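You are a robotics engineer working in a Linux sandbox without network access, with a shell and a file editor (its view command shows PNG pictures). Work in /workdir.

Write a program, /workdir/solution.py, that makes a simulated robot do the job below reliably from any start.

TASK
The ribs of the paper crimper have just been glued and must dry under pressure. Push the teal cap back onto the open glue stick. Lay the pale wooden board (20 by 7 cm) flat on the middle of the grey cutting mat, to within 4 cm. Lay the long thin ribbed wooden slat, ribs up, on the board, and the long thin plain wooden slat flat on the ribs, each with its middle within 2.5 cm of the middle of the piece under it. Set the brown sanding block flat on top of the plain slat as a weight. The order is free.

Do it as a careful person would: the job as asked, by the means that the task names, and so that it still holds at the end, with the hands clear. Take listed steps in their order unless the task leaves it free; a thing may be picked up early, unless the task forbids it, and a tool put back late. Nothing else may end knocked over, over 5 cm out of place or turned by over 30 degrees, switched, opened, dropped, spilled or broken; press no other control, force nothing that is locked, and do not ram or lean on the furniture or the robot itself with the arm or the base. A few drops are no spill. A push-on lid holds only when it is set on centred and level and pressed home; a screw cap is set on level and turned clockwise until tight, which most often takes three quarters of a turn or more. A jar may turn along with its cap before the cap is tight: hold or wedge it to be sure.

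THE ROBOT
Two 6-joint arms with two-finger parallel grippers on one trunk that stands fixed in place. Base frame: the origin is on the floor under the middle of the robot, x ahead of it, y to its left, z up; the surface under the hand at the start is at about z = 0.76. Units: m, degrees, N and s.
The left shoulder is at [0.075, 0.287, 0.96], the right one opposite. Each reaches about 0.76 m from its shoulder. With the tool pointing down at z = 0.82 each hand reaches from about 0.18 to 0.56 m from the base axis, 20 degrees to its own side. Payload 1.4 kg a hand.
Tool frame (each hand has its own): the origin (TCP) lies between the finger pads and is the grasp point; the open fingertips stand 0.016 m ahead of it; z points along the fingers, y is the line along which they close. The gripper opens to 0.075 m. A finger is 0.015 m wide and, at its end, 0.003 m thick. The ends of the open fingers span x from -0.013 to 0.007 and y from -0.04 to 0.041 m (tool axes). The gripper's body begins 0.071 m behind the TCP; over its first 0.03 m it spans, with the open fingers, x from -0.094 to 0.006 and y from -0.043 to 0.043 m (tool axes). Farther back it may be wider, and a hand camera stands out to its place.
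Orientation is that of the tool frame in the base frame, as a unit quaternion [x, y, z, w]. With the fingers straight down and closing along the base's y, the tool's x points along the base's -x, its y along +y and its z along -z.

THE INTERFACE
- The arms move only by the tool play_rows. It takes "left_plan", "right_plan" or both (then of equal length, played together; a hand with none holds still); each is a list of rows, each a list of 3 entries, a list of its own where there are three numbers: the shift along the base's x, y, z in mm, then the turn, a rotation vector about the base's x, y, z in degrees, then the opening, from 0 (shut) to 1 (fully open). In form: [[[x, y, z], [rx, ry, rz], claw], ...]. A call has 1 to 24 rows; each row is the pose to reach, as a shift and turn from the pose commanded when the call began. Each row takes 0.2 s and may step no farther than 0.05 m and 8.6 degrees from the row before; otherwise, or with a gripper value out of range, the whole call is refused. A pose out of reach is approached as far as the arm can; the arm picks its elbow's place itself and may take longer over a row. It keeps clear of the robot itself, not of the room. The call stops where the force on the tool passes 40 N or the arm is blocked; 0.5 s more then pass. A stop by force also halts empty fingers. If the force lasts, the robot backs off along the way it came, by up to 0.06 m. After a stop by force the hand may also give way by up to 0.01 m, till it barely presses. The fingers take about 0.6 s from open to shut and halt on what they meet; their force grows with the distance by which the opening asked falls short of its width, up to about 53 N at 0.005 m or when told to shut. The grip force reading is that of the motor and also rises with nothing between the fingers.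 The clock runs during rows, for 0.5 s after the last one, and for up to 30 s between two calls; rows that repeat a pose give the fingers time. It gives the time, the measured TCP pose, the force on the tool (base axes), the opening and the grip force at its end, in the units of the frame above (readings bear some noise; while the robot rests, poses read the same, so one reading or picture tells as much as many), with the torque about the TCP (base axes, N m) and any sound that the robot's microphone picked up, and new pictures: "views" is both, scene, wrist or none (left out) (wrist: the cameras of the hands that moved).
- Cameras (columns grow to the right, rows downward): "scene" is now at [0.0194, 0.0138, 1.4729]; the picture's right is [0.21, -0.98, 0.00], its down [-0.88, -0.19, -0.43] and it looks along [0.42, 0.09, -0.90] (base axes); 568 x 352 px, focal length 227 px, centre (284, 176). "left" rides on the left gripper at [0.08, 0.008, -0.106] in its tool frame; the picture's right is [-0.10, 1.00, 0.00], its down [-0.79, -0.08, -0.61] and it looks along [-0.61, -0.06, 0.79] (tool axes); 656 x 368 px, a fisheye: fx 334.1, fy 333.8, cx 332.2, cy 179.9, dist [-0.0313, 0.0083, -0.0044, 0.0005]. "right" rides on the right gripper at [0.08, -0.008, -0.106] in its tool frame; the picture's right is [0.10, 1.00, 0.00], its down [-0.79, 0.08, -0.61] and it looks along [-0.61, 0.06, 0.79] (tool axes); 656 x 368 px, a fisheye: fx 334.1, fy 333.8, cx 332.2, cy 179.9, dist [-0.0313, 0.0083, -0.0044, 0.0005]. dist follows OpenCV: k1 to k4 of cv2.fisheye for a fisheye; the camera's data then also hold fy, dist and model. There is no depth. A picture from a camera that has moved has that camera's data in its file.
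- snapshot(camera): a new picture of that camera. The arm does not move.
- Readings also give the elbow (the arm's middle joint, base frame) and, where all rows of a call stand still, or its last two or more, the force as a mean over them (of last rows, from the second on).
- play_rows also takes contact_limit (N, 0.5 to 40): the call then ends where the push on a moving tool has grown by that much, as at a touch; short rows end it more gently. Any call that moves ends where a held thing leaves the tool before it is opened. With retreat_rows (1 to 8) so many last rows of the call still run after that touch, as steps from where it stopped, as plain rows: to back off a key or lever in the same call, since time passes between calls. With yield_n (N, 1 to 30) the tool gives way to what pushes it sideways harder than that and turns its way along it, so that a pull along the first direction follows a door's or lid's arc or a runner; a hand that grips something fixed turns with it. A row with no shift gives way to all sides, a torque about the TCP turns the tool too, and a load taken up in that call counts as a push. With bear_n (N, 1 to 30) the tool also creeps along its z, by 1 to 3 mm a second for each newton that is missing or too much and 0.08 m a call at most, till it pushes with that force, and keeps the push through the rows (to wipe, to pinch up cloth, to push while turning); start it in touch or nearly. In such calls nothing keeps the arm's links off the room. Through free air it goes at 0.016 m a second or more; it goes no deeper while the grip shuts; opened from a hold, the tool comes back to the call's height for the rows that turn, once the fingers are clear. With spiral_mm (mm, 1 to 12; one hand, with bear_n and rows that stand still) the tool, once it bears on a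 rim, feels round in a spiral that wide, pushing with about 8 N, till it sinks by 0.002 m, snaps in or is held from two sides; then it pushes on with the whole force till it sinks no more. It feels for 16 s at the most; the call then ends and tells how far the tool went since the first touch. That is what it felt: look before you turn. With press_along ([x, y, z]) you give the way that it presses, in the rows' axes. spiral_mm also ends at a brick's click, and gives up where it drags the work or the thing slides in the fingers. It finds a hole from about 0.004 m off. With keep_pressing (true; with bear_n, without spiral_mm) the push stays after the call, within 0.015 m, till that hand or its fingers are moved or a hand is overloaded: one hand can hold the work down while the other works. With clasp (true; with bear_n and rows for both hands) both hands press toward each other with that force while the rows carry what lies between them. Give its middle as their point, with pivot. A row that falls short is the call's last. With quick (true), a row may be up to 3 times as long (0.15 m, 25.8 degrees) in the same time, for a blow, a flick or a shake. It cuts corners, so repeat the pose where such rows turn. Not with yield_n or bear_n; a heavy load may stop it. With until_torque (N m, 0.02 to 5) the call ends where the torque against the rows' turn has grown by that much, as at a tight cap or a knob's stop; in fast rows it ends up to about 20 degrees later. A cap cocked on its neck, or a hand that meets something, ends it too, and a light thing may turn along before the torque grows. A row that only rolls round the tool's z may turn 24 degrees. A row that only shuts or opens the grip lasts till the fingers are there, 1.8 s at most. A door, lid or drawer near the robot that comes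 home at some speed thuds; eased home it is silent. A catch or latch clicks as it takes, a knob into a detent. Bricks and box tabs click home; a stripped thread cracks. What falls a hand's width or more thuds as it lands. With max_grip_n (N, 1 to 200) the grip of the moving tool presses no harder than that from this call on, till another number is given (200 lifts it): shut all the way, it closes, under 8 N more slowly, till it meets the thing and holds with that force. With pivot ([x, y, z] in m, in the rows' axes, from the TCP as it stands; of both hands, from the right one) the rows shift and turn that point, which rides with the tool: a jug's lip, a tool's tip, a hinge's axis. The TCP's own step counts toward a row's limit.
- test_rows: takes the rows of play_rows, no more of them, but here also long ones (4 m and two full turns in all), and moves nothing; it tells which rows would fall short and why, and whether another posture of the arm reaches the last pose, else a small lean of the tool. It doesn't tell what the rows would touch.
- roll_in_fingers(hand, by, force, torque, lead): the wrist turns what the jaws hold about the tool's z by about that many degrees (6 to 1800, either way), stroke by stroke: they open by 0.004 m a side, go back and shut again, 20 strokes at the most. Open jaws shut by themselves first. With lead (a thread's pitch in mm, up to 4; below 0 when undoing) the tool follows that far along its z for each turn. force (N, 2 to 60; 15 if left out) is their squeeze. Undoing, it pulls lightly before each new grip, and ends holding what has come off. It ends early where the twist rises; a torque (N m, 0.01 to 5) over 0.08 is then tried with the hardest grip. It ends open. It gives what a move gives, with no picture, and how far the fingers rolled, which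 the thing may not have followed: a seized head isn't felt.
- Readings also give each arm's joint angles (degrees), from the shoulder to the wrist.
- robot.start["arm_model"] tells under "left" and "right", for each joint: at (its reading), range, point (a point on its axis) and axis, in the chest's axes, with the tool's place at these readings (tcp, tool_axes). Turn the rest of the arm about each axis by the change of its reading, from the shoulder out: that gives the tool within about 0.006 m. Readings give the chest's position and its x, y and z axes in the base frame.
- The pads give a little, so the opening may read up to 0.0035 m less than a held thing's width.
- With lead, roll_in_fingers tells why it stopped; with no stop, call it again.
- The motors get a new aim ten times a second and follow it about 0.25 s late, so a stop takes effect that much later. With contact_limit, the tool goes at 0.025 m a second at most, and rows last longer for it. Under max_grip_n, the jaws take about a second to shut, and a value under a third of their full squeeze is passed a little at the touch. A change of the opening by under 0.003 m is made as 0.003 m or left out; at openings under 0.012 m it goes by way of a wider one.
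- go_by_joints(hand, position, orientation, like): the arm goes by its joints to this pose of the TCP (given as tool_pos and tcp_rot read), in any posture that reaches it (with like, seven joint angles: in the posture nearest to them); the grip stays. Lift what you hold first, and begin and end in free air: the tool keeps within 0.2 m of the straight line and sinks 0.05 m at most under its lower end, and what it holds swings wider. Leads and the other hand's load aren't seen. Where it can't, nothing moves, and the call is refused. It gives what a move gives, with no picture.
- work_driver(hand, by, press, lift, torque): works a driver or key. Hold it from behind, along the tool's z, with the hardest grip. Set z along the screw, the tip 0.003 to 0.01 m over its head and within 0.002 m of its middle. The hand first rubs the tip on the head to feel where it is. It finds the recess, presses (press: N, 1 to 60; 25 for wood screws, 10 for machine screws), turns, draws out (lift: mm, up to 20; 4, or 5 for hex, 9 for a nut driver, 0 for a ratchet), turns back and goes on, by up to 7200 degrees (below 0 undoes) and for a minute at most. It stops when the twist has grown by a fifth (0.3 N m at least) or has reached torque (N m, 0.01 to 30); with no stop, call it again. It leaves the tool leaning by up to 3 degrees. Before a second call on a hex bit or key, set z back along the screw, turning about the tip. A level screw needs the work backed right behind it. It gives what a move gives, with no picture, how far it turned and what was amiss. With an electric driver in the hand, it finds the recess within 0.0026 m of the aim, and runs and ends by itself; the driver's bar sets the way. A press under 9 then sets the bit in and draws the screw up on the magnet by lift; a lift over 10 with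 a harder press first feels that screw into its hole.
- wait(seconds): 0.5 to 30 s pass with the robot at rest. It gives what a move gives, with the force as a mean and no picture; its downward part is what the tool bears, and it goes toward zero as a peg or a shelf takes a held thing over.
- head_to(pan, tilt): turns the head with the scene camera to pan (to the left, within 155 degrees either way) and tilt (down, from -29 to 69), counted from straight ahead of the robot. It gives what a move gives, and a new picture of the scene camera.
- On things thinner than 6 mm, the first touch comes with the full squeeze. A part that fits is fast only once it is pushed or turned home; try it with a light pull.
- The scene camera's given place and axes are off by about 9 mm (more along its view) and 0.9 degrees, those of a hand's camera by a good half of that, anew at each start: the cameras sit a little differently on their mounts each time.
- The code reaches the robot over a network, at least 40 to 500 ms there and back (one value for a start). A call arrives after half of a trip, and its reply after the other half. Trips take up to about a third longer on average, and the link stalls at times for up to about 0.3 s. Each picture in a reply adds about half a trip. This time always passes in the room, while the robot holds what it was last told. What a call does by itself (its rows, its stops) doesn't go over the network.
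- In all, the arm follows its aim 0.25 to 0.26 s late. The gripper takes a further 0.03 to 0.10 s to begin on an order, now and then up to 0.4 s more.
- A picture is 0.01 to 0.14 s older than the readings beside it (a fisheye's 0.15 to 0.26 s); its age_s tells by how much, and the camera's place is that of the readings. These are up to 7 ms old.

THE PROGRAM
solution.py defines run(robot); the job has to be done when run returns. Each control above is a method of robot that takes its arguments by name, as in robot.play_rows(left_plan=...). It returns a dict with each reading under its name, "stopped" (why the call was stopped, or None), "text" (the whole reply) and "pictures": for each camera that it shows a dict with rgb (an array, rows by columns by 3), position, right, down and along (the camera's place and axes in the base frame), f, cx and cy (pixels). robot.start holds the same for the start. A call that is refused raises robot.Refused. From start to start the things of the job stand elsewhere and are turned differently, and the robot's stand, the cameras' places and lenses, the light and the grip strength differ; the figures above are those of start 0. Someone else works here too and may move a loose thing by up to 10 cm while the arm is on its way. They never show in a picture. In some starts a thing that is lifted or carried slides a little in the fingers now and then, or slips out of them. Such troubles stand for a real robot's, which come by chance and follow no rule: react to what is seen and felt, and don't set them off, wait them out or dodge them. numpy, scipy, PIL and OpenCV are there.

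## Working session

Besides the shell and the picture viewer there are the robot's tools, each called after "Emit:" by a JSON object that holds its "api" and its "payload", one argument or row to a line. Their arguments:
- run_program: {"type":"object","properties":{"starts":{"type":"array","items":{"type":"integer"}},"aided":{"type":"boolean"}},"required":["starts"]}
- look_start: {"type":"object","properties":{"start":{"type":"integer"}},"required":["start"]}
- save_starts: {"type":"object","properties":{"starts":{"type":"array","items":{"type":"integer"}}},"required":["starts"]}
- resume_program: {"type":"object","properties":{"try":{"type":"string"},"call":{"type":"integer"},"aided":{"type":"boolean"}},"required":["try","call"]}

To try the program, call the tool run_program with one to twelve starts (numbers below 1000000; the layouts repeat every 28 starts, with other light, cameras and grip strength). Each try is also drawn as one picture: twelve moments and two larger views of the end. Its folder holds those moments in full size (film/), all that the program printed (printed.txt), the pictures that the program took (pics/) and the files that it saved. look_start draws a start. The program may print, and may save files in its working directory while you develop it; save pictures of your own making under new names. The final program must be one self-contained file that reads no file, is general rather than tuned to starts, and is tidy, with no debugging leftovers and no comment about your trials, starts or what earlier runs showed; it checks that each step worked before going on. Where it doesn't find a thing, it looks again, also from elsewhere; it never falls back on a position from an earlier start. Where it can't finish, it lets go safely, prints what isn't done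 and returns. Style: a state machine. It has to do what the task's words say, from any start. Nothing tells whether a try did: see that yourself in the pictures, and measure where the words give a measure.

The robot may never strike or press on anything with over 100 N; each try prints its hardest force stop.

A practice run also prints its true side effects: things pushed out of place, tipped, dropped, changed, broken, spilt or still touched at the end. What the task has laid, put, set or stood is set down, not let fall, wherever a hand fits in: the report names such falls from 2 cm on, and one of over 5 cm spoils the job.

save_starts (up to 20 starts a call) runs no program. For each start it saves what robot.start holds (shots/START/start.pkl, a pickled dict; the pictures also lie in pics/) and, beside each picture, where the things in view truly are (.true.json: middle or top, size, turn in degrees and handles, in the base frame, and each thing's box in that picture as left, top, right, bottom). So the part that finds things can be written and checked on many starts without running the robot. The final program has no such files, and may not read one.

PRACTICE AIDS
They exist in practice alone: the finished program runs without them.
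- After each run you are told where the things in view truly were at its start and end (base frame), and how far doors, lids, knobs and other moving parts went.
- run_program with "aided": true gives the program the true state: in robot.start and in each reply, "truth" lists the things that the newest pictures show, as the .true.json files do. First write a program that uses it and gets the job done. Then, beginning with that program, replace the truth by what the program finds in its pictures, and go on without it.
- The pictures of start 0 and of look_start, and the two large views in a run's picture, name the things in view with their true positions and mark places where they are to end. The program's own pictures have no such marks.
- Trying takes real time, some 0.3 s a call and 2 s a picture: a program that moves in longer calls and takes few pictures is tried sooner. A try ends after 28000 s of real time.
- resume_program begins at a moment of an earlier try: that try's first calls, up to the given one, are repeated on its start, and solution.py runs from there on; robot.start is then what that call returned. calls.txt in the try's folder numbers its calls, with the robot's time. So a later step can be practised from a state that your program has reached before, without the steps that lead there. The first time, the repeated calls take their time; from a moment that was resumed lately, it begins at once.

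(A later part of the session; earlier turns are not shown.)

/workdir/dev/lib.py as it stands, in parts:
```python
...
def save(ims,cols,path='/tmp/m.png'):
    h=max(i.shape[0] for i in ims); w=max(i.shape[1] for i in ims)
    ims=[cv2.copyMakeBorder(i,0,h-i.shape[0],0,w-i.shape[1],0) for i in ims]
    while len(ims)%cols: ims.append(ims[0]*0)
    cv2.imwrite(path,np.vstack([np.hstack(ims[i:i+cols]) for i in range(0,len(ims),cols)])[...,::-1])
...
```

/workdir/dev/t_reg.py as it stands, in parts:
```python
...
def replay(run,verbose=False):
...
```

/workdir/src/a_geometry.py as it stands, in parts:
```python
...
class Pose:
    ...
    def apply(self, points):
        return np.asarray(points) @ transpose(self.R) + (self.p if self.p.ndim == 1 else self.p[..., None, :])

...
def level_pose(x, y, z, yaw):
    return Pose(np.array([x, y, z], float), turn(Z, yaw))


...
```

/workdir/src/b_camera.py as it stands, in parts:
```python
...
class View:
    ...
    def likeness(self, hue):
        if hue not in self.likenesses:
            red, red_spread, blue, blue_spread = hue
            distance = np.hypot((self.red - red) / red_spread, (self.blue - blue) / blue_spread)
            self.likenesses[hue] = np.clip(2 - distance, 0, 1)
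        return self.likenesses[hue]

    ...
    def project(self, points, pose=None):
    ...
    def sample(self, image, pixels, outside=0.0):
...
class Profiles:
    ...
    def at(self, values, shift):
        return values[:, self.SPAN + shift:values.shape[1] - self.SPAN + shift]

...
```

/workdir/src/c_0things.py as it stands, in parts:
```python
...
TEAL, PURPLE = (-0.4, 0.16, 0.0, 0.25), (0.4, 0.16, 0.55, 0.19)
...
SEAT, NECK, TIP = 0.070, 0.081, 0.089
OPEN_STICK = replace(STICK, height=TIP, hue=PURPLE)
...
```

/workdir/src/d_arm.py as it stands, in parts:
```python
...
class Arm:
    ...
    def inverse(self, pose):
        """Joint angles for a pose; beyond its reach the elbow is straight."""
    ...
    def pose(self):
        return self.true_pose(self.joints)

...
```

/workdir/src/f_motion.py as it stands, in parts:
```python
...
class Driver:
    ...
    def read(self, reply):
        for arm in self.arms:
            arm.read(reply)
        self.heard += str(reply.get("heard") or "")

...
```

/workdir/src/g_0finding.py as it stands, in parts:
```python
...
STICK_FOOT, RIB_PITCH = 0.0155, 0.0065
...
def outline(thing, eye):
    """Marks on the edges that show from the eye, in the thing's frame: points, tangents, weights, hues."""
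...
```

```bash
cd /workdir; ls; wc -l src/*.py; cat src/g_sight.py
```

```text
__pycache__
dev
ik.py
kin.py
mk_dev.sh
mk_final.sh
mk_truth.sh
mont.py
old
pics
runs
shots
solution.py
src
start0
summ.py
  150 src/a_geometry.py
  219 src/b_camera.py
  120 src/c_0things.py
  109 src/c_mat.py
  197 src/d_arm.py
  420 src/e_planning.py
  104 src/f_motion.py
  196 src/g_0finding.py
  208 src/g_sight.py
  366 src/h_job.py
 2089 total
# ---------------------------------------------------------------- keeping track

HEAD_POSES = ((0, 58), (-12, 52), (12, 64), (12, 48), (-12, 66))
WORK_REACH, MOVE_REACH = 0.36, 0.13
BLIND_ZONE = replace(PLATFORM, length=PLATFORM.length + 0.06)


def mat_border(mat):
    """Strips along the mat's edges, where from afar its colour and the table's blend into that of wood."""
    middles = [level_pose(*MAT_HALF[k % 2] * heading(90 * k), 90 * k + 90) for k in range(4)]
    return [Thing("border", 2 * MAT_HALF[1 - k % 2], 0.022, 0.005, pose=mat @ middles[k]) for k in range(4)]


@dataclass
class Sighting:
    """A guess at a thing's place, and how the picture bears it out."""

    guess: Thing
    fit: Fit

    @staticmethod
    def of(view, guess, others):
        return Sighting(guess, fit_lying(view, guess, others))

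    @property
    def support(self):
        """The fit's support, counted in as many marks as it takes to know the thing."""
        return self.fit.support / (11 + 60 * self.guess.length)

    @property
    def thing(self):
        return self.guess.at(slid(self.guess, self.fit.x))

    @property
    def shows_end(self):
        """Without an end in sight, the thing might lie anywhere along its length."""
        return np.linalg.inv(self.fit.information + np.eye(3))[0, 0] < 0.004 ** 2

    @property
    def clear(self):
        return self.shows_end and self.fit.share > (0.55 if self.guess.hue is CORK else 0.73)

    def blended(self, view):
        """Between the guess and the fit; the nearer the camera, the more the fit counts."""
        scale = np.array([1, 1, np.degrees(2 / self.guess.length)])
        known = np.diag((0.0015 * scale) ** 2)
        noise = np.diag((0.0005 * (view.grain(self.guess.pose.p) / 0.0006) ** 2 * scale) ** 2)
        noise += np.linalg.inv(self.fit.information + np.diag((1 / scale) ** 2))
        precision = np.linalg.inv(known + noise)
        step = self.fit.x if self.fit.x @ precision @ self.fit.x > 9 else known @ precision @ self.fit.x
        return self.guess.at(slid(self.guess, step))


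class Sight:
    """What the pictures have shown of the mat and the things."""

    def __init__(self, driver):
        self.driver = driver
        self.mat = None
        self.scene, self.whites = {}, {}
        self.doubted, self.ruled_out = set(KINDS), []
        self.capped = False

    def missing(self):
        return sorted(self.doubted)

    def things(self, held=None):
        return list({**self.scene, held.name: held}.values() if held else self.scene.values())

    def note_capped(self):
        self.capped = True
        self.doubted.discard(CAP.name)
        del self.scene[CAP.name]

    def note_placed(self, thing):
        self.scene[thing.name] = thing
        self.doubted.discard(thing.name)

    def note_lost(self, thing):
        """The thing has left the hand at this pose, and may lie under it."""
        fallen = thing.at(level_pose(*thing.pose.p[:2], MAT_TOP, thing.pose.yaw))
        self.scene[thing.name] = resting(fallen, self.mat, besides(thing, self.things()))
        self.doubted.add(thing.name)

    def distrust(self, thing):
        """The thing counts as missing till it is seen elsewhere, or here from close by."""
        self.doubted.add(thing.name)
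        self.ruled_out.append(thing)

    def survey(self):
        """Looks with the head, from more sides while something is missing."""
        for pan, tilt in HEAD_POSES:
            view = View(self.driver.robot.head_to(pan=pan, tilt=tilt)["pictures"]["scene"])
            if self.place_head(view):
                self.balance(view, "scene", self.things())
                self.update(view)
                if not self.missing():
                    break
        if self.mat is None:
            raise Trouble("the cutting mat is not found")

    def place_head(self, view):
        mat = self.mat or find_mat(view)
        fit = register(view, mat, HEAD_DOUBT, self.things(), search=True)
        if fit.agreeing < 80 or fit.share < 0.6:
            return False
        self.mat, view.pose = mat, view.pose.nudged(fit.x)
        return True

    def hand_view(self, arm, held=None):
        """A picture of the hand's camera, placed by the mat in it."""
        self.driver.settle()
        view = View(self.driver.robot.snapshot(camera=arm.name)["pictures"][arm.name])
        if held is None and arm.finger_fits < 4:
            arm.fit_fingers(view)
        arm.hide_hand(view)
        if arm.finger_fits:
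            arm.learn(view, self.mat, self.things(held))
        self.balance(view, arm.name, self.things(held))
        return view

    def look(self, arm):
        view = self.hand_view(arm)
        if arm.calibrated:
            self.update(view)

    def look_in_hand(self, arm, thing, grasp):
        """Looks with a hand that holds the thing; gives the tool's pose in the thing's frame."""
        view = self.hand_view(arm, thing.at(arm.pose @ grasp.inverse()))
        tool = view.pose @ arm.camera_in_tool().inverse()
        grasp = fit_held(view, thing, tool, grasp, besides(thing, self.things()))
        self.update(view, thing.at(tool @ grasp.inverse()))
        return grasp

    def balance(self, view, camera, things):
        white = mat_white(view, self.mat, things)
        if white is not None:
            self.whites[camera] = white
        view.balance(self.whites.get(camera, np.ones(3)))

    def update(self, view, held=None):
        """Checks each thing against the picture, and seeks those that are not where they were."""
        for kind in (STICK, CAP, BLOCK, BOARD, PLAIN, RIBBED):
            if (held and held.name == kind.name) or (kind is CAP and self.capped):
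                continue
            others = [BLIND_ZONE, *besides(kind, self.things(held))]
            if kind.slat and not view.close:
                others += mat_border(self.mat)
            found = self.locate(view, OPEN_STICK if kind is STICK and not self.capped else kind, others)
            if found:
                self.note_placed(kind.at(found.pose))
            elif kind.name not in self.doubted and self.times_missed(self.scene[kind.name]) < 2:
                self.doubted.add(kind.name)
                self.ruled_out += [self.scene[kind.name]] * view.close

    def locate(self, view, kind, others):
        """The thing where the picture shows it, or where it was if that can't be seen; None if it is gone."""
        known, sure = kind.name in self.scene, kind.name not in self.doubted
        last = resting(kind.at(self.scene[kind.name].pose), self.mat, others) if known else kind.at(self.mat)
        enough = 0.7 if kind is RIBBED else 1
        best = kept = Sighting.of(view, last, others)
        well_seen = view.faces(last.pose.p)
        borne_out = kept.support > 1 and kept.fit.share > 0.93 if well_seen and not kind.round else kept.fit.share > 0.6
        if not (sure and borne_out):
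            guesses = candidates(view, last, MOVE_REACH, 20, others)
            if not sure:
                guesses += candidates(view, kind.at(self.mat), WORK_REACH, 90, others)
            least = max(1.6 if kind.round else enough, 1.05 * kept.support + 0.2) if sure else enough
            for guess in guesses:
                for sighting in self.clear_sightings(view, guess, last if sure else None, others):
                    if sighting.support > least and self.credible(view, sighting, others):
                        best, least = sighting, sighting.support
        if best is not kept:
            turned = 0 if kind.round else wrap(best.thing.pose.yaw - last.pose.yaw, 180)
            return kind.at(level_pose(*best.thing.pose.p, last.pose.yaw + turned))
        refuted = kept.support < -0.5 and kept.fit.share < 0.35
        if refuted and not (kind.round and axis_has_hue(view, last, others, unseen=True)):
            return None
        if not (sure or known and kept.support > enough and kept.clear and self.credible(view, kept, others)):
            return None
        return kept.blended(view) if well_seen and kept.fit.share > 0.55 and kept.fit.agreeing >= 12 else last

    def clear_sightings(self, view, guess, last, others):
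        """A slat's ends are sought along its length; if none shows, it is left abreast of its last place."""
        def sighted(thing, along=0.0):
            return Sighting.of(view, resting(thing.at(slid(thing, (along, 0, 0))), self.mat, others), others)

        first = sighted(guess)
        if not guess.slat or first.support <= 0 or (first.clear and first.fit.share > 0.93):
            return [first] if first.clear else []
        shifted = (sighted(first.thing, along) for along in np.arange(-0.06, 0.061, 0.02))
        clear = [sighting for sighting in shifted if sighting.clear]
        if clear or last is None:
            return clear
        abreast = sighted(first.thing, first.thing.pose.inverse().apply(last.pose.p)[0])
        return [abreast] if abreast.fit.share > 0.9 else []

    def credible(self, view, sighting, others):
        """The head's view does not count where a closer one has found nothing."""
        thing = sighting.thing
        shows_ribs = thing.hue is RIBS and view.grain(thing.pose.p) < 0.0015 and sighting.fit.share > 0.85
        return (shows_ribs or has_its_hue(view, thing, others)) and (view.close or not self.times_missed(thing))

    def times_missed(self, thing):
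        """How often a hand's view has missed the thing here; if it is found here time and again, that view errs."""
        return sum(gone.name == thing.name and gone.gap(thing.pose.p) < 0.005 for gone in self.ruled_out)
```

```bash
cd /workdir; cat src/g_0finding.py; cat src/c_0things.py
```

```text
# ---------------------------------------------------------------- finding things

STICK_FOOT, RIB_PITCH = 0.0155, 0.0065
HUES = (WOOD, RIBS, CORK, TEAL, PURPLE)
ROUNDING = {CORK: 0.004, TEAL: 0.0006, PURPLE: 0.001}
# How far a held thing may be off: along the pads, across them and down, its swing and its turn.
FIRM_HOLD, LOOSE_HOLD = (0.0012, 0.0006, 0.0008, 0.6, 0.5), (0.003, 0.0006, 0.005, 3.0, 0.5)
LABEL = Thing("label", 0.025, 0.025, SEAT - STICK_FOOT, TEAL, pose=level_pose(0, 0, STICK_FOOT, 0))
GLUE = Thing("glue", 0.0176, 0.0176, TIP - NECK, PURPLE, pose=level_pose(0, 0, NECK, 0))
RIB = Thing("rib", 0.248, 0.0028, 0.001, RIBS)
RIB_BED = PLAIN.at(level_pose(0, 0, 0, 0))


def coloured_parts(thing):
    """The parts of a thing that have one hue, in its own frame."""
    if thing.hue is RIBS:
        return [RIB_BED, *(RIB.at(level_pose(0, k * RIB_PITCH, RIB_BED.height, 0)) for k in (-1, 0, 1))]
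    if thing.hue is PURPLE:
        return [LABEL, GLUE]
    if thing.name == STICK.name:
        return [replace(LABEL, height=thing.height - STICK_FOOT)]
    return [thing.at(level_pose(0, 0, 0, 0))]


def outline(thing, eye):
    """Marks on the edges that show from the eye, in the thing's frame: points, tangents, weights, hues."""
    marks = []
    for part in coloured_parts(thing):
        rounding = ROUNDING.get(part.hue, 0.0)
        corners = part.pose.apply(part.corners * [*(1 - rounding / part.half), 0] + rounding * Z)
        sides, up = np.roll(corners, -1, 0) - corners, (part.height - 2 * rounding) * Z
        facing = (np.cross(sides, Z) * (eye - corners)).sum(1) > 0
        top_glares = part.hue is TEAL and part is not LABEL and eye[2] - part.top < 0.55 * norm(eye[:2])
        edges = []
        for corner, side, faces, faced in zip(corners, sides, facing, np.roll(facing, 1)):
            between_ribs = part.hue is RIBS and side[0] != 0 and abs(corner[1]) < RIB_PITCH
            if faces and part.height > 0.004:
                edges.append((corner, side, 0.45 if part.hue is WOOD else 1))
            if part.hue in (WOOD, RIBS) or not (faces or top_glares or part is LABEL):
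                edges.append((corner + up, side, 0.45 if between_ribs else 1))
            if faces and top_glares:
                edges.append((corner + up + side, -side, 1))
            if faces != faced and part.height > 0.015:
                edges.append((corner + up * faces, -up if faces else up, 1))
        for start, edge, weight in edges:
            count = max(1, round(norm(edge) / (0.008 if norm(edge) > 0.15 else 0.004)))
            points = start + edge * (np.arange(count)[:, None] + 0.5) / count
            points += rounding * unit(np.cross(points - eye, edge))
            marks += [(point, unit(edge), weight, HUES.index(part.hue)) for point in points
                      if part is not RIB_BED or abs(point[0]) > RIB.length / 2]
    return tuple(np.array(column) for column in zip(*marks))


def in_plain_view(view, points, others):
    """Which points show, and not from so far and low that nothing can be made out."""
    eye = view.pose.p
    plain = view.shows(view.project(points)) & (norm(points - eye) < 0.17 + 1.4 * (eye[2] - MAT_TOP))
    plain[plain] = ~covered(eye, points[plain], others, 0.003)
    return plain


def edge_response(view, scan, hue):
    """How well each place on the scan lines fits an edge with this hue on its inner side."""
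    if hue is RIBS:
        return np.sqrt(np.maximum(-scan.rise(scan.read(view.red)), 0) / 0.018)
    likeness = scan.read(view.likeness(hue))
    outside = 0 if hue is WOOD else scan.at(likeness, 4)
    gate = np.clip((scan.at(likeness, -4) - outside) / 0.3, 0, 1)
    contrasts = scan.read(view.contrasts)
    level = np.percentile(contrasts[..., 0], 75, axis=1, keepdims=True) + 30
    return np.sqrt(gate * norm(scan.rise(contrasts)) / level / 0.06)


def fit_thing(view, thing, pose_at, spreads, others):
    """Fits a thing's outline; pose_at gives its pose for a state whose numbers have these spreads."""
    eye = view.pose.p

    def marks_at(x, radius):
        pose = pose_at(x)
        local, tangents, weights, hues = outline(thing, pose.inverse().apply(eye))
        points, tangents = pose.apply(local), tangents @ pose.R.T
        _, normals, scale = image_normals(view, points, tangents, unit(np.cross(points - eye, tangents)))
        blends_in = covered(eye, 2 * points - eye, [other for other in others if other.hue is thing.hue is WOOD], 0.002)
        usable = in_plain_view(view, points, others) & ((weights > 0.5) | (scale > 0.8))
        weights = np.where(blends_in, 0.45, weights)

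        def respond(scan):
            return sum((hues[usable, None] == k) * edge_response(view, scan, HUES[k]) for k in np.unique(hues[usable]))

        return Marks(lambda y: view.project(pose_at(y).apply(local[usable])), normals[usable], respond, weights[usable])

    return fit_edges(view, marks_at, np.diag(np.square(spreads)), 1e-2 * np.array(spreads))


def slid(thing, x):
    """A lying thing's pose after a shift along and across itself and a turn."""
    return thing.pose @ level_pose(x[0], x[1], 0, x[2])


def fit_lying(view, thing, others, spread=0.004):
    if thing.hue is RIBS and view.grain(thing.pose.p) > 0.0026:
        thing = replace(thing, hue=WOOD)
    turn_spread = 1e-3 if thing.round else np.degrees(spread / (thing.length / 2))
    spreads = (spread * (2 if thing.slat else 1), spread, turn_spread)
    return fit_thing(view, thing, partial(slid, thing), spreads, others)


def fit_held(view, thing, tool, grasp, others):
    """The tool's pose in the frame of the thing that it holds, which may have slid or swung between the pads."""
    ahead = unit(np.cross(tool.R[:, 1], Z))
    pads = Pose(tool.apply(PAD_MIDDLE), np.array([ahead, tool.R[:, 1], np.cross(ahead, tool.R[:, 1])]).T)
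    held = pads.inverse() @ tool @ grasp.inverse()

    def fitted(spreads, sunk=0.0, swung=0.0):
        def pose_at(x):
            return pads @ Pose(x[:3] - sunk * Z, from_rotvec([0, x[3] + swung, x[4]])) @ held

        fit = fit_thing(view, thing, pose_at, spreads, others)
        return fit, pose_at(fit.x).inverse() @ tool

    best, found = fitted(FIRM_HOLD)
    if best.share < 0.95:
        least = best.support + best.bonus + 0.1 * best.agreeing + 6
        sinkings = np.arange(0, min(thing.height, 0.025), 0.011)
        swings = (0,) if thing.round else (0, -9, 9, -18, 18, -28, 28) if thing.slat else (0, -8, 8)
        for fit, slipped in (fitted(LOOSE_HOLD, *slip) for slip in combinations(sinkings, swings)):
            hanging = tool @ slipped.inverse()
            lowest = hanging.apply(thing.corners)[:, 2].min()
            possible = hanging.p[2] < (pads @ held).p[2] + 0.003 and lowest > TABLE_TOP - 0.008
            if possible and fit.share > 0.6 and fit.support + fit.bonus > least:
                best, found, least = fit, slipped, fit.support + fit.bonus
    return found if best.support + best.bonus > 0 else grasp


def has_its_hue(view, thing, others):
    """Whether what shows of a thing has the right colour; the ribs make a slat browner."""
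    if thing.round:
        return axis_has_hue(view, thing, others, unseen=False)
    top = combinations(np.linspace(-0.75, 0.75, 21), np.linspace(-0.5, 0.5, 5), [1]) * [*thing.half, thing.height]
    points = thing.pose.apply(top)
    pixels = view.project(points[in_plain_view(view, points, others)])
    if len(pixels) < 15:
        return True
    if not thing.slat:
        return view.sample(view.likeness(thing.hue), pixels).mean() > 0.5
    brown = view.sample(view.red - 0.2 * (view.blue - WOOD[2]), pixels).mean()
    return (brown > np.interp(view.grain(thing.pose.p), (0.0015, 0.003), (0.045, 0.02))) == (thing.hue is RIBS)


def axis_has_hue(view, thing, others, unseen):
    """Whether an upright thing's colour shows along its axis; `unseen` where that is out of view."""
    part = coloured_parts(thing)[0]
    points = thing.pose.apply(np.linspace(part.bottom, part.top, 12)[:, None] * Z)
    pixels = view.project(points[in_plain_view(view, points, others)])
    return unseen if len(pixels) < 3 else view.sample(view.likeness(part.hue), pixels).mean() > 0.5


def stands_out(colours, size):
    """How clearly each pixel differs from its surroundings; a lamp's glare on the table does not."""
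    around = cv2.medianBlur(colours.astype(np.uint8), size).astype(np.float32)
    return np.clip(norm(colours - around) / (norm(around) + 30) / 0.05, 0, 1)


def candidates(view, guess, reach, turns, others, step=0.003):
    """The likeliest places of a thing at the guess's height, within reach and so many degrees of it."""
    half = guess.length / 2 + 0.018
    layers = [(part.hue, part.bottom + part.height * share)
              for part in coloured_parts(guess) for share in (0.3, 0.6, 0.9)]
    margins = np.array([half, min(half, guess.width / 2 + 0.018 + half * np.sin(np.radians(turns)))])
    evidence = 0
    for hue, height in layers if guess.round else [(guess.hue, 0.7 * guess.height)]:
        points = plane_grid(guess.pose.shifted(height * Z), *(reach + margins), step)
        pixels = view.project(points)
        likeness = view.sample(view.likeness(hue), pixels)
        if guess.slat:
            likeness *= stands_out(view.sample(view.rgb, pixels), 1 + 2 * round(1.5 * guess.width / step))
        evidence = evidence + (likeness - np.float32(0.3)) * in_plain_view(view, points, others)
    if evidence.max() < 0.15:
        return []
    scores, yaws = [], [0] if guess.round else np.arange(-turns, turns, np.degrees(0.008 / half))
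    spots = plane_grid(level_pose(0, 0, 0, 0), *margins, step)
    for yaw in yaws:
        gap = guess.at(level_pose(0, 0, 0, yaw)).gap(spots)
        inside, around = gap < -(0.005 if guess.round else 0.002), (gap > 0.004) & (gap < 0.016)
        template = inside / inside.sum() - (0.3 if guess.round else 0.7) * around / around.sum()
        scores.append(cv2.matchTemplate(evidence, template.astype(np.float32), cv2.TM_CCORR))
    scores, turned = np.max(scores, 0), np.argmax(scores, 0)
    rows, columns = np.array(template.shape) // 2
    places, found = points[rows:-rows, columns:-columns], []
    while len(found) < 4 and scores.max() > 0.15:
        best = np.unravel_index(scores.argmax(), scores.shape)
        found.append(guess.at(level_pose(*places[best][:2], guess.bottom, guess.pose.yaw + yaws[turned[best]])))
        scores[replace(found[-1], length=guess.length * (2 if guess.slat else 1)).gap(places) < 0.008] = -np.inf
    return found


# ---------------------------------------------------------------- things

TABLE_TOP = 0.760
MAT_TOP = 0.762
MAT_HALF = np.array([0.161, 0.237])
# Hues: redness and its spread, blueness and its spread.
WOOD, RIBS, CORK = (0.01, 0.04, -0.33, 0.09), (0.06, 0.06, -0.41, 0.11), (0.22, 0.065, -0.32, 0.16)
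TEAL, PURPLE = (-0.4, 0.16, 0.0, 0.25), (0.4, 0.16, 0.55, 0.19)


@dataclass(frozen=True, eq=False)
class Thing:
    """A box or an upright cylinder. Its pose is the middle of its underside, x along its length."""

    name: str
    length: float
    width: float
    height: float
    hue: tuple = None
    tips_at: float = 0.0
    opening: float = 0.0
    squeeze: float = 0.0
    pose: Pose = None

    def at(self, pose):
        return replace(self, pose=pose)

    @property
    def round(self):
        return self.length == self.width

    @property
    def slat(self):
        return self.length > 10 * self.width

    @property
    def half(self):
        return np.array([self.length, self.width]) / 2

    @property
    def bottom(self):
        return self.pose.p[2]

    @property
    def top(self):
        return self.bottom + self.height

    @cached_property
    def cloud(self):
        """Points that fill the underside, in the thing's own frame."""
        if self.round:
            return heading(np.arange(0, 360, 30)) * self.width / 2
        return combinations(*(np.linspace(-half, half, 2 + int(half / 0.008)) for half in self.half), [0])

    @cached_property
    def corners(self):
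        """Those of the underside, counterclockwise."""
        if self.round:
            return heading(np.arange(0, 360, 12)) * self.width / 2
        return np.array([(1, 1, 0), (-1, 1, 0), (-1, -1, 0), (1, -1, 0)]) * [*self.half, 0]

    def gap(self, points):
        """Level distance of points from the outline, below zero inside it."""
        local = abs((points - self.pose.p) @ self.pose.R[:, :2])
        if self.round:
            return norm(local) - self.width / 2
        beyond = local - self.half
        return norm(np.maximum(beyond, 0)) + np.minimum(beyond.max(-1), 0)

    def gap_to(self, other):
        return min(self.gap(other.pose.apply(other.cloud)).min(), other.gap(self.pose.apply(self.cloud)).min())

    def hides(self, eye, points, margin=0.002):
        """Whether the thing stands between the eye and each of the points."""
        to_local = self.pose.inverse()
        start = to_local.apply(eye) - self.height / 2 * Z
        ray = to_local.apply(points) - self.height / 2 * Z - start + 1e-9
        half = np.array([*self.half, self.height / 2]) + [margin, margin, 0]
        near, far = (-np.sign(ray) * half - start) / ray, (np.sign(ray) * half - start) / ray
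        return np.maximum(near.max(-1), 0) < np.minimum(far.min(-1), 0.998)


BOARD = Thing("board", 0.2, 0.06, 0.012, WOOD, tips_at=0.002, opening=0.075, squeeze=50)
RIBBED = Thing("ribbed slat", 0.292, 0.02, 0.005, RIBS, tips_at=0.0, opening=0.038, squeeze=50)
PLAIN = Thing("plain slat", 0.292, 0.02, 0.003, WOOD, tips_at=0.0, opening=0.038, squeeze=50)
BLOCK = Thing("sanding block", 0.11, 0.062, 0.03, CORK, tips_at=0.005, opening=0.075, squeeze=40)
CAP = Thing("cap", 0.025, 0.025, 0.024, TEAL, tips_at=0.007, opening=0.045, squeeze=30)
STICK = Thing("glue stick", 0.025, 0.025, 0.094, TEAL, tips_at=0.06, opening=0.045, squeeze=20)
STACK = (BOARD, RIBBED, PLAIN, BLOCK)
THINGS = STACK + (STICK, CAP)
KINDS = {thing.name: thing for thing in THINGS}

# Heights on the glue stick: the cap's rim when it is home, the top of the neck, the top of the glue.
SEAT, NECK, TIP = 0.070, 0.081, 0.089
OPEN_STICK = replace(STICK, height=TIP, hue=PURPLE)
PLATFORM = Thing("the robot's own platform", 0.33, 0.9, 0.85, pose=level_pose(0, 0, 0, 0))


def besides(thing, things):
    return [other for other in things if other.name != thing.name]


def covered(eye, points, things, margin):
    """Which of the points some thing hides from the eye."""
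    return np.any([np.zeros(points.shape[:-1], bool)] + [thing.hides(eye, points, margin) for thing in things], 0)


def on_mat(mat, points, margin=0.0):
    return (abs((points - mat.p) @ mat.R[:, :2]) < MAT_HALF - margin).all(-1)


def resting(thing, mat, others):
    """The thing at the height of what lies under its middle."""
    on_the_mat = on_mat(mat, thing.pose.apply(thing.cloud)).mean() > 0.25
    lower = [piece.name for piece in STACK[:list(KINDS).index(thing.name)]]
    tops = [other.top for other in others
            if other.name in lower and other.gap(thing.pose.p) < 0 and other.top < thing.bottom + 0.013]
    return thing.at(level_pose(*thing.pose.p[:2], max([MAT_TOP if on_the_mat else TABLE_TOP] + tops), thing.pose.yaw))
```

```bash
cd /workdir; cat src/h_job.py; cat dev/replay.py; cat dev/t_update.py
```

```text
# ---------------------------------------------------------------- the job

MOST_SETBACKS = 14
MOST_DECISIONS = 60


class State(Enum):
    SURVEY = auto()
    SEARCH = auto()
    DECIDE = auto()
    APPROACH = auto()
    GRASP = auto()
    CARRY = auto()
    PRESS_CAP = auto()
    SET_DOWN = auto()
    RELEASE = auto()
    RECOVER = auto()
    CONFIRM = auto()
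    GIVE_UP = auto()
    DONE = auto()


class Job:
    """The state machine. Each state is the method of its name and gives the next state."""

    def __init__(self, robot):
        self.robot = robot
        self.arms = [Arm(name, robot.start) for name in ("left", "right")]
        self.driver = Driver(robot, self.arms)
        self.sight = Sight(self.driver)
        self.transfer = self.first_grasp = self.layout = self.stick_home = self.stick_left_at = None
        self.planned_on, self.failed = {}, []
        self.setbacks = self.decisions = 0

    def run(self):
        state = State.SURVEY
        while state is not State.DONE:
            try:
                state = getattr(self, state.name.lower())()
            except (Trouble, self.robot.Refused) as trouble:
                print(f"{state.name}: {trouble}")
                self.setbacks += 1
                state = State.RECOVER if self.setbacks <= MOST_SETBACKS else State.GIVE_UP

    # ---- states

    def survey(self):
        for arm in self.arms:
            self.park(arm)
        self.sight.survey()
        return State.SEARCH

    def search(self):
        """Looks with the hands till both arms are calibrated and all things are found."""
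        last_seen = [self.scene[name].pose.p for name in self.sight.missing() if name in self.scene]
        for point in last_seen + lookouts(self.sight.mat):
            arm = self.arms[int(point[1] < self.sight.mat.p[1])]
            if self.sight.missing() or not arm.calibrated:
                self.look_at(arm, point, bearing(point - arm.base))
        if self.sight.missing():
            raise Trouble("not found: " + ", ".join(self.sight.missing()))
        if not all(arm.calibrated for arm in self.arms):
            raise Trouble("a hand's camera does not make out the mat")
        return State.DECIDE

    def decide(self):
        self.transfer = None
        self.decisions += 1
        if self.decisions > MOST_DECISIONS:
            return State.GIVE_UP
        if self.sight.missing():
            return State.SURVEY
        self.watch_stick()
        if not self.left_to_do():
            return State.CONFIRM
        self.transfer = self.next_transfer()
        self.planned_on = dict(self.scene)
        return State.APPROACH

    def approach(self):
        arm, thing = self.transfer.arm, self.transfer.thing
        tool = thing.pose @ self.transfer.grasp
        self.park(self.other(arm))
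        self.look_at(arm, (thing.pose.p + tool.p) / 2, tool_angles(tool.R)[0])
        if self.disturbed():
            return State.DECIDE
        self.driver.grip(arm, thing.opening)
        self.travel(arm, self.pick_pose().shifted(HOVER * Z))
        self.sight.look(arm)
        return State.DECIDE if self.disturbed() else State.GRASP

    def grasp(self):
        arm, thing = self.transfer.arm, self.scene[self.transfer.thing.name]
        tool = self.pick_pose()
        self.driver.reach(arm, tool.shifted(0.01 * Z), CAREFUL)
        if thing.tips_at == 0 and thing.bottom < MAT_TOP + BOARD.height + 0.001:
            over = self.driver.touch_down(arm, tool, 0.012)
            thing = thing.at(thing.pose.shifted(over * Z))
        else:
            self.driver.reach(arm, tool, SLOW)
            over = arm.pose.p[2] - tool.p[2]
        if over > 0.004:
            raise Trouble(f"the fingers were held up over the {thing.name}")
        self.driver.grip(arm, 0, thing.squeeze)
        self.first_grasp = seated_grasp(thing, arm.pose, self.transfer.grasp)
        self.transfer = replace(self.transfer, thing=thing, grasp=self.first_grasp)
        self.check_hold()
        self.driver.line(arm, arm.pose.shifted(0.015 * Z), 2 * SLOW)
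        shift = drawing_out(self.transfer, self.scene.values())
        if shift.any():
            self.driver.line(arm, arm.pose.shifted(shift), 2 * SLOW)
            self.transfer = replace(self.transfer, thing=thing.at(thing.pose.shifted(shift)))
        self.look_in_hand()
        return State.CARRY

    def carry(self):
        arm, thing, grasp = self.transfer.arm, self.transfer.thing, self.transfer.grasp
        lift = (TIP - SEAT + 0.028) if thing.name == CAP.name else CARRY_GAP
        way = self.way_to(self.place_pose().shifted(lift * Z))
        if way is None:
            raise Trouble(f"there is no way to carry the {thing.name}")
        for leg in legs(arm.pose, way, thing):
            if displacement(thing.at(grasp.inverse()), thing.at(self.transfer.grasp.inverse())) > 0.008:
                return State.CARRY
            self.driver.follow(arm, leg, CAREFUL)
            self.look_in_hand()
        return State.PRESS_CAP if thing.name == CAP.name else State.SET_DOWN

    def press_cap(self):
        arm = self.transfer.arm
        for height in (TIP + 0.022, TIP + 0.009):
            self.driver.reach(arm, self.cap_at(height, 0, CAP_TILT), SLOW)
            self.look_in_hand()
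        self.driver.heard = ""
        self.driver.reach(arm, self.cap_at(NECK + 0.005, 0, CAP_TILT), SLOW)
        for step in ((NECK - 0.002, -0.003, CAP_TILT), (NECK - 0.005, -0.001, CAP_TILT / 2), (SEAT + 0.004, 0, 0)):
            goal = self.cap_at(*step)
            self.driver.line(arm, goal, SLOW)
            if arm.pose.p[2] - goal.p[2] > 0.007 and "snap" not in self.driver.heard:
                raise Trouble("the cap does not go over the glue stick's neck")
        self.driver.touch_down(arm, self.cap_at(SEAT + 0.002, 0, 0), 0.014)
        for _ in range(11):
            if "snap" in self.driver.heard:
                self.sight.note_capped()
                return State.RELEASE
            self.driver.press(arm, goal, 2.5)
        raise Trouble("the cap did not snap home")

    def set_down(self):
        arm, thing, target = self.transfer.arm, self.transfer.thing, self.transfer.target
        self.driver.line(arm, self.place_pose().shifted(0.01 * Z), 2 * SLOW)
        self.look_in_hand()
        goal = self.place_pose()
        if thing.slat:
            # Fingertips that touched the piece beneath would drag it along as they open.
            tips = goal.p[2] - tips_below(goal.R, thing.width) - target.p[2]
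            goal = goal.shifted(max(TIP_CLEARANCE - tips, 0) * Z)
            self.driver.line(arm, goal.shifted(0.003 * Z), SLOW)
            self.driver.creep(arm, goal)
        else:
            self.driver.touch_down(arm, goal, 0.03)
        if arm.pose.p[2] - goal.p[2] > 0.025:
            raise Trouble(f"the {thing.name} was held up over its place")
        self.sight.note_placed(thing.at(target))
        self.stick_left_at = self.scene[STICK.name].pose.p
        return State.RELEASE

    def release(self):
        arm, thing = self.transfer.arm, self.transfer.thing
        self.let_go(arm, thing.width + 0.005 if thing.slat else thing.opening)
        self.sight.look(arm)
        self.look_at(arm, self.transfer.target.p, tool_angles(arm.pose.R)[0])
        return State.DECIDE

    def recover(self):
        self.free_hand()
        self.failed += [(self.transfer.arm, self.transfer.thing.name)] if self.transfer else []
        self.transfer = self.layout = None
        return State.SURVEY

    def confirm(self):
        for arm in self.arms:
            self.park(arm)
        self.sight.survey()
        if self.sight.missing() or self.left_to_do():
            return State.SEARCH
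        print("Done: the cap is on, and the board, both slats and the block are stacked on the mat.")
        return State.DONE

    def give_up(self):
        parkings = [partial(self.park, arm) for arm in self.arms]
        for step in (self.free_hand, partial(self.free_hand, go_back=False), *parkings):
            with suppress(Trouble, self.robot.Refused):
                step()
        print("Not done: " + ("; ".join(self.left_to_do()) or "the last check"))
        return State.DONE

    # ---- deciding

    @property
    def scene(self):
        return self.sight.scene

    def left_to_do(self):
        steps = [f"the {thing.name} is not in its place" for thing in STACK[stacked(self.scene, self.sight.mat):]]
        if not self.sight.capped:
            steps.insert(0, "the cap is not on the glue stick")
        if self.stick_home is not None and norm(self.scene[STICK.name].pose.p - self.stick_home) > 0.047:
            steps.append("the glue stick is not back in its place")
        return steps

    def watch_stick(self):
        """The glue stick belongs where it stood, or where someone else has put it."""
        place = self.scene[STICK.name].pose.p
        if self.stick_home is None or (self.stick_left_at is not None and norm(place - self.stick_left_at) > 0.02):
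            self.stick_home, self.layout = place, None
        self.stick_left_at = place

    def next_transfer(self):
        mat, things = self.sight.mat, list(self.scene.values())
        stick = self.scene[STICK.name]
        if not self.sight.capped:
            return self.chosen(CAP, capping_transfers(self.arms, self.scene[CAP.name], stick, things))
        level = stacked(self.scene, mat)
        if level == len(STACK):
            return self.chosen(STICK, homing_transfers(self.arms, stick, self.stick_home, things))
        if self.layout is None:
            self.layout = plan_layout(self.arms, mat, self.scene, level, self.stick_home)
        board, standing = self.layout
        if apart(standing.pose, stick.pose) > 0.008:
            return self.chosen(STICK, Picks(self.arms, stick, things).to(standing.pose, things))
        if level and apart(board, self.scene[BOARD.name].pose) < 0.008:
            board = self.scene[BOARD.name].pose
        else:
            level = 0
        thing = self.scene[STACK[level].name]
        for later in (self.scene[later.name] for later in STACK[:level:-1]):
            if lane(board).gap_to(later) < 0 or (later.bottom > thing.bottom + 0.002 and later.gap_to(thing) < 0):
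                return self.chosen(later, parking_transfers(self.arms, mat, later, things, board))
        target = board if level == 0 else place_on(self.scene, level)
        transfer = self.best(Picks(self.arms, thing, things).to(target, things))
        return transfer or self.chosen(thing, parking_transfers(self.arms, mat, thing, things, board))

    def best(self, transfers):
        """An arm that has failed with a thing more than once is second choice for it."""
        transfers = [transfer.dearer(3 * max(self.failed.count((transfer.arm, transfer.thing.name)) - 1, 0))
                     for transfer in transfers]
        return easiest(cheapest_first(transfers), self.scene.values(), self.sight.mat)

    def chosen(self, thing, transfers):
        transfer = self.best(transfers)
        if transfer is None:
            self.sight.distrust(self.scene[thing.name])
            raise Trouble(f"there is no way to move the {thing.name}")
        return transfer

    def moved(self):
        """The things that are not where they were when the transfer was planned, as they lay then."""
        return [thing for name, thing in self.planned_on.items()
                if name in self.sight.missing() or displacement(thing, self.scene[name]) > 0.012]

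    def disturbed(self):
        if self.moved():
            self.layout = None
        return bool(self.moved())

    # ---- doing

    def pick_pose(self):
        return self.scene[self.transfer.thing.name].pose @ self.transfer.grasp

    def place_pose(self):
        return self.transfer.target @ self.transfer.grasp

    def other(self, arm):
        return self.arms[arm is self.arms[0]]

    def cap_at(self, height, ahead, tilt):
        """The tool's pose that holds the cap's rim at this height on the glue stick."""
        rim = Pose(self.scene[STICK.name].pose.p + height * Z, self.transfer.target.R)
        tool = rim @ tipped_cap(self.transfer.grasp, tilt) @ self.transfer.grasp
        return tool.shifted(ahead * heading(tool_angles(tool.R)[0]))

    def way_to(self, goal):
        """The way for the hand with the thing that it holds; None if there is none."""
        way, cost = carrying_route(self.transfer, self.transfer.arm.pose, goal, self.scene.values(), self.sight.mat)
        return way if cost < np.inf else None

    def travel(self, arm, goal):
        """Moves an empty hand: over the things that are missing if it can, with less room if it must."""
        low = MAT_TOP + CARRY_GAP
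        high = max([low] + [MAT_TOP + KINDS[name].height + 0.015 for name in self.sight.missing()])
        for floor, share in ((high, 1), (low, 1), (low, 0.6), (low, 0.3)):
            hand = Body.of_hand(arm.opening).tighter(share)
            way, cost = route(arm, arm.pose, goal, hand, self.scene.values(), floor, self.sight.mat)
            if cost < np.inf:
                return self.driver.follow(arm, way.then(goal), FAST)
        raise Trouble(f"the {arm.name} hand finds no way")

    def park(self, arm):
        if norm(arm.pose.p - PARKED[arm.name].p) > 0.04:
            self.travel(arm, PARKED[arm.name])

    def look_at(self, arm, point, yaw):
        """Looks at the point from above, if the arm gets there."""
        pose = viewpoint(arm, point, yaw)
        if pose is not None:
            self.park(self.other(arm))
            self.travel(arm, pose)
            if arm.claw < 1:
                self.driver.grip(arm, FULL_OPENING)
            self.sight.look(arm)

    def check_hold(self):
        thing, opening = self.transfer.thing, self.transfer.arm.opening
        if not -0.005 < opening - thing.width < 0.006:
            raise Trouble(f"the {thing.name} is not held: the fingers are {1000 * opening:.0f} mm apart")

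    def look_in_hand(self):
        self.check_hold()
        grasp = self.sight.look_in_hand(self.transfer.arm, self.transfer.thing, self.transfer.grasp)
        self.transfer = replace(self.transfer, grasp=grasp)
        placed = self.transfer.thing.at(self.transfer.target)
        if abs(swing(placed, grasp, self.first_grasp)) > MOST_SWING:
            raise Trouble(f"the {placed.name} has swung in the fingers")
        for thing in self.moved():
            if thing.name != placed.name and min(placed.gap_to(thing), placed.gap_to(self.scene[thing.name])) < 0.01:
                raise Trouble(f"the {thing.name} has been moved")

    def free_hand(self, go_back=True):
        """Puts a held thing back where it was taken from, or else down under the hand, and opens the hand."""
        if self.first_grasp is None:
            return
        arm, thing = self.transfer.arm, self.transfer.thing
        self.driver.relax(arm)
        grasp = unswung(thing, self.transfer.grasp, self.first_grasp)
        held = thing.at(arm.pose @ grasp.inverse())
        if arm.opening < 0.004:
            self.sight.note_lost(held)
        elif not (go_back and self.put_back(arm, thing.pose @ grasp)):
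            under = [other.top for other in besides(held, self.scene.values()) if other.gap_to(held) < 0]
            self.driver.touch_down(arm, arm.pose.shifted((max([MAT_TOP] + under) - held.bottom) * Z), 0.03)
            self.sight.note_lost(held)
        if thing.name == STICK.name:
            self.stick_left_at = None
        self.let_go(arm, min(max(thing.opening, arm.opening + 0.015), FULL_OPENING))

    def put_back(self, arm, origin):
        """Whether there was a way back."""
        if apart(arm.pose, origin) > 0.01:
            way = self.way_to(origin.shifted(CARRY_GAP * Z))
            if way is None:
                return False
            self.driver.follow(arm, way, CAREFUL)
        self.driver.touch_down(arm, origin, 0.03)
        return True

    def let_go(self, arm, opening):
        self.driver.relax(arm)
        self.driver.grip(arm, opening)
        self.first_grasp = None
        self.driver.line(arm, arm.pose.shifted(HOVER * Z), 2 * SLOW)


def run(robot):
    Job(robot).run()
# replay.py run last_pic : runs Sight on the pictures of an unaided try (empty, open hands)
import sys,json,pickle,glob
from PIL import Image
exec(''.join(open(f).read() for f in sorted(glob.glob('/workdir/src/*.py'))))
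np.set_printoptions(precision=3,suppress=True,linewidth=200)
run,last=sys.argv[1],int(sys.argv[2]); st=pickle.load(open(f'/workdir/shots/{run.split("start")[1]}/start.pkl','rb'))
arms={n:Arm(n,st) for n in('left','right')}; m0={n:a.mount for n,a in arms.items()}
class D:
    def settle(s): pass
    def snapshot(s,camera): return {'pictures':{camera:s.pic}}
d=D(); d.robot=d; S=Sight(d); VIEWS={}
_cred=Sight.credible
def cred(self,view,s,others):
    r=_cred(self,view,s,others)
    if s.guess.round: print('      ',s.guess.name,s.thing.pose.p,'sup %.2f share %.2f n %d'%(s.support,s.fit.share,s.fit.expected),r)
    return r
Sight.credible=cred
for f in sorted(glob.glob(f'/workdir/runs/{run}/pics/*.png')):
    k,cam=f.split('/')[-1][:-4].split('_'); k=int(k)
    if k==0 or k>last: continue
    c=json.load(open(f[:-4]+'.json')); c['rgb']=np.array(Image.open(f).convert('RGB'))
    if cam=='scene':
        v=View(c)
        if S.place_head(v): S.balance(v,'scene',S.things()); S.update(v)
    else:
        a=arms[cam]; a._forget(0.1); a.joints=a.inverse(View(c).pose@m0[cam].inverse()); d.pic=c; a.opening=.045 if str(k) in sys.argv[3:] else .075
        v=S.hand_view(a); S.update(v)
    VIEWS[k]=v
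    print(k,cam,{n[:4]:S.scene[n].pose.p for n in('glue stick','cap') if n in S.scene},S.missing())
# t_update.py runs... : replays update on every log entry, reports things that are wrong afterwards
exec(open('/workdir/dev/lib.py').read())
for run in sys.argv[1:]:
    L=log(run); out=[]
    for k,e in enumerate(L):
        if 'cutting mat' not in e['T'] or f'look {k} {e["cam"][0]} uncal' in open(f'/workdir/runs/{run}/out.txt').read(): continue
        S,v,held=restore(e); before=dict(S.scene); d0=set(S.doubted); S.update(v,held)
        for n,t in S.scene.items():
            if held and n==held.name or not any(NAMES[q].name==n and q in e['T'] for q in NAMES): continue
            er=err_of(t,e); bad=(abs(er[:4])>[10,6,3.5,3]).any()
            was=n in before and (abs(err_of(before[n],e)[:4])>[10,6,3.5,3]).any()
            if n in S.doubted:
                if n not in d0: out.append(f'{k}{e["cam"][0]} {n[:6]} doubted'+('(right)' if was else '(WRONGLY)'))
            elif bad and not was: out.append(f'{k}{e["cam"][0]} {n[:6]} SPOILT {er.round()}')
            elif was and not bad and n not in d0: out.append(f'{k}{e["cam"][0]} {n[:6]} fixed')
    print(run,len(L),'; '.join(out),flush=True)
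```

```bash
cd /workdir; python3 dev/replay.py 033_start127 30 30 2>&1 | head -150
```

```text
       glue stick [0.439 0.139 0.762] sup 4.72 share 0.92 n 71 False
       cap [0.448 0.142 0.762] sup 3.36 share 1.00 n 42 True
4 scene {'cap': array([0.448, 0.142, 0.762])} ['glue stick']
       glue stick [0.44  0.139 0.762] sup 4.24 share 0.91 n 65 False
       glue stick [0.438 0.138 0.762] sup 4.72 share 0.93 n 69 False
5 scene {'cap': array([0.448, 0.142, 0.762])} ['glue stick']
       glue stick [0.439 0.139 0.762] sup 4.56 share 0.93 n 67 False
       glue stick [0.439 0.139 0.762] sup 4.56 share 0.93 n 67 False
       glue stick [0.434 0.138 0.762] sup 4.56 share 0.90 n 71 True
6 scene {'glue': array([0.434, 0.138, 0.762]), 'cap': array([0.448, 0.142, 0.762])} []
10 right {'glue': array([0.434, 0.138, 0.762]), 'cap': array([0.448, 0.142, 0.762])} []
19 left {'glue': array([0.436, 0.139, 0.762]), 'cap': array([0.448, 0.142, 0.762])} []
24 left {'glue': array([0.438, 0.139, 0.762]), 'cap': array([0.448, 0.142, 0.762])} []
30 left {'glue': array([0.437, 0.139, 0.762]), 'cap': array([0.448, 0.142, 0.762])} []
```

```bash
cd /workdir; ls runs/033_start127/pics | head -20; ls shots/127; cat > /tmp/a.py <<'E'
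import sys
sys.argv=['x','033_start127','4']
exec(open('/workdir/dev/replay.py').read())
v=VIEWS[4]
im=np.array(Image.open('/workdir/runs/033_start127/pics/004_scene.png').convert('RGB'))
c=v.project(np.array([[0.44,0.14,0.80]]))[0]; print(c)
x0,y0=int(c[0])-30,int(c[1])-30
cr=cv2.resize(im[y0:y0+60,x0:x0+60],None,fx=12,fy=12,interpolation=cv2.INTER_NEAREST)
for p,col in (((0.439,0.139),(255,0,0)),((0.448,0.142),(255,255,0))):
    pts=np.array([[*p,0.762+h] for h in np.linspace(STICK_FOOT,SEAT,12)])
    px=v.project(pts); print(v.sample(v.likeness(TEAL),px))
    for q in px: cv2.circle(cr,(int((q[0]-x0+.5)*12),int((q[1]-y0+.5)*12)),3,col,-1)
t=OPEN_STICK.at(level_pose(0.439,0.139,0.762,0))
loc,_,_,_=outline(t,t.pose.inverse().apply(v.pose.p))
for q in v.project(t.pose.apply(loc)): cv2.circle(cr,(int((q[0]-x0+.5)*12),int((q[1]-y0+.5)*12)),2,(255,255,255),-1)
Image.fromarray(cr).save('/tmp/m.png')
print(S.mat.p, S.mat.yaw)
E
python3 /tmp/a.py; cat shots/127/pics/*scene.true.json 2>/dev/null | head -60
```

```text
000_left.json
000_left.png
000_right.json
000_right.png
000_scene.json
000_scene.png
004_scene.json
004_scene.png
005_scene.json
005_scene.png
006_scene.json
006_scene.png
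010_right.json
010_right.png
019_left.json
019_left.png
024_left.json
024_left.png
030_left.json
030_left.png
pics
start.pkl
       glue stick [0.439 0.139 0.762] sup 4.72 share 0.92 n 71 False
       cap [0.448 0.142 0.762] sup 3.36 share 1.00 n 42 True
4 scene {'cap': array([0.448, 0.142, 0.762])} ['glue stick']
[243.549 178.446]
[1.    1.    1.    0.99  0.923 0.676 0.313 0.005 0.    0.    0.    0.   ]
[0.99  0.931 0.685 0.344 0.006 0.    0.    0.    0.    0.    0.    0.   ]
[0.504 0.006 0.762] -45.55405941617106
{"time_s": 0.0, "things": [{"name": "glue stick", "centre": [0.449, 0.151, 0.806], "size": [0.025, 0.025, 0.089], "yaw": 60.0, "tilt": 0, "foot_top_z": [0.762, 0.851], "box": [211, 143, 224, 161]}, {"name": "scrap board", "centre": [0.507, -0.051, 0.768], "size": [0.2, 0.06, 0.012], "yaw": -148.0, "tilt": 0, "foot_top_z": [0.762, 0.774], "box": [251, 114, 299, 159]}, {"name": "cutting mat", "top": [0.517, 0.019, 0.762], "size": [0.3, 0.45], "yaw": -45.0}, {"name": "three-rib crimper slat", "centre": [0.739, -0.04, 0.762], "size": [0.292, 0.02, 0.005], "yaw": 45.0, "tilt": 0, "foot_top_z": [0.76, 0.765], "box": [235, 75, 289, 104]}, {"name": "spare slat", "centre": [0.392, 0.202, 0.762], "size": [0.292, 0.02, 0.003], "yaw": 45.0, "tilt": 0, "foot_top_z": [0.76, 0.763], "box": [185, 156, 241, 200]}, {"name": "sanding block", "centre": [0.591, 0.169, 0.777], "size": [0.11, 0.062, 0.03], "yaw": 145.0, "tilt": 0, "foot_top_z": [0.762, 0.792], "box": [197, 109, 228, 140]}, {"name": "glue stick cap", "centre": [0.332, -0.021, 0.774], "size": [0.026, 0.025, 0.024], "yaw": -45.0, "tilt": 0, "foot_top_z": [0.762, 0.786], "box": [270, 174, 278, 184]}, {"name": "cutting mat", "centre": [0.517, 0.019, 0.761], "size": [0.322, 0.474, 0.002], "yaw": -45.0, "tilt": 0, "foot_top_z":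 [0.76, 0.762], "box": [186, 84, 333, 207]}]}
```

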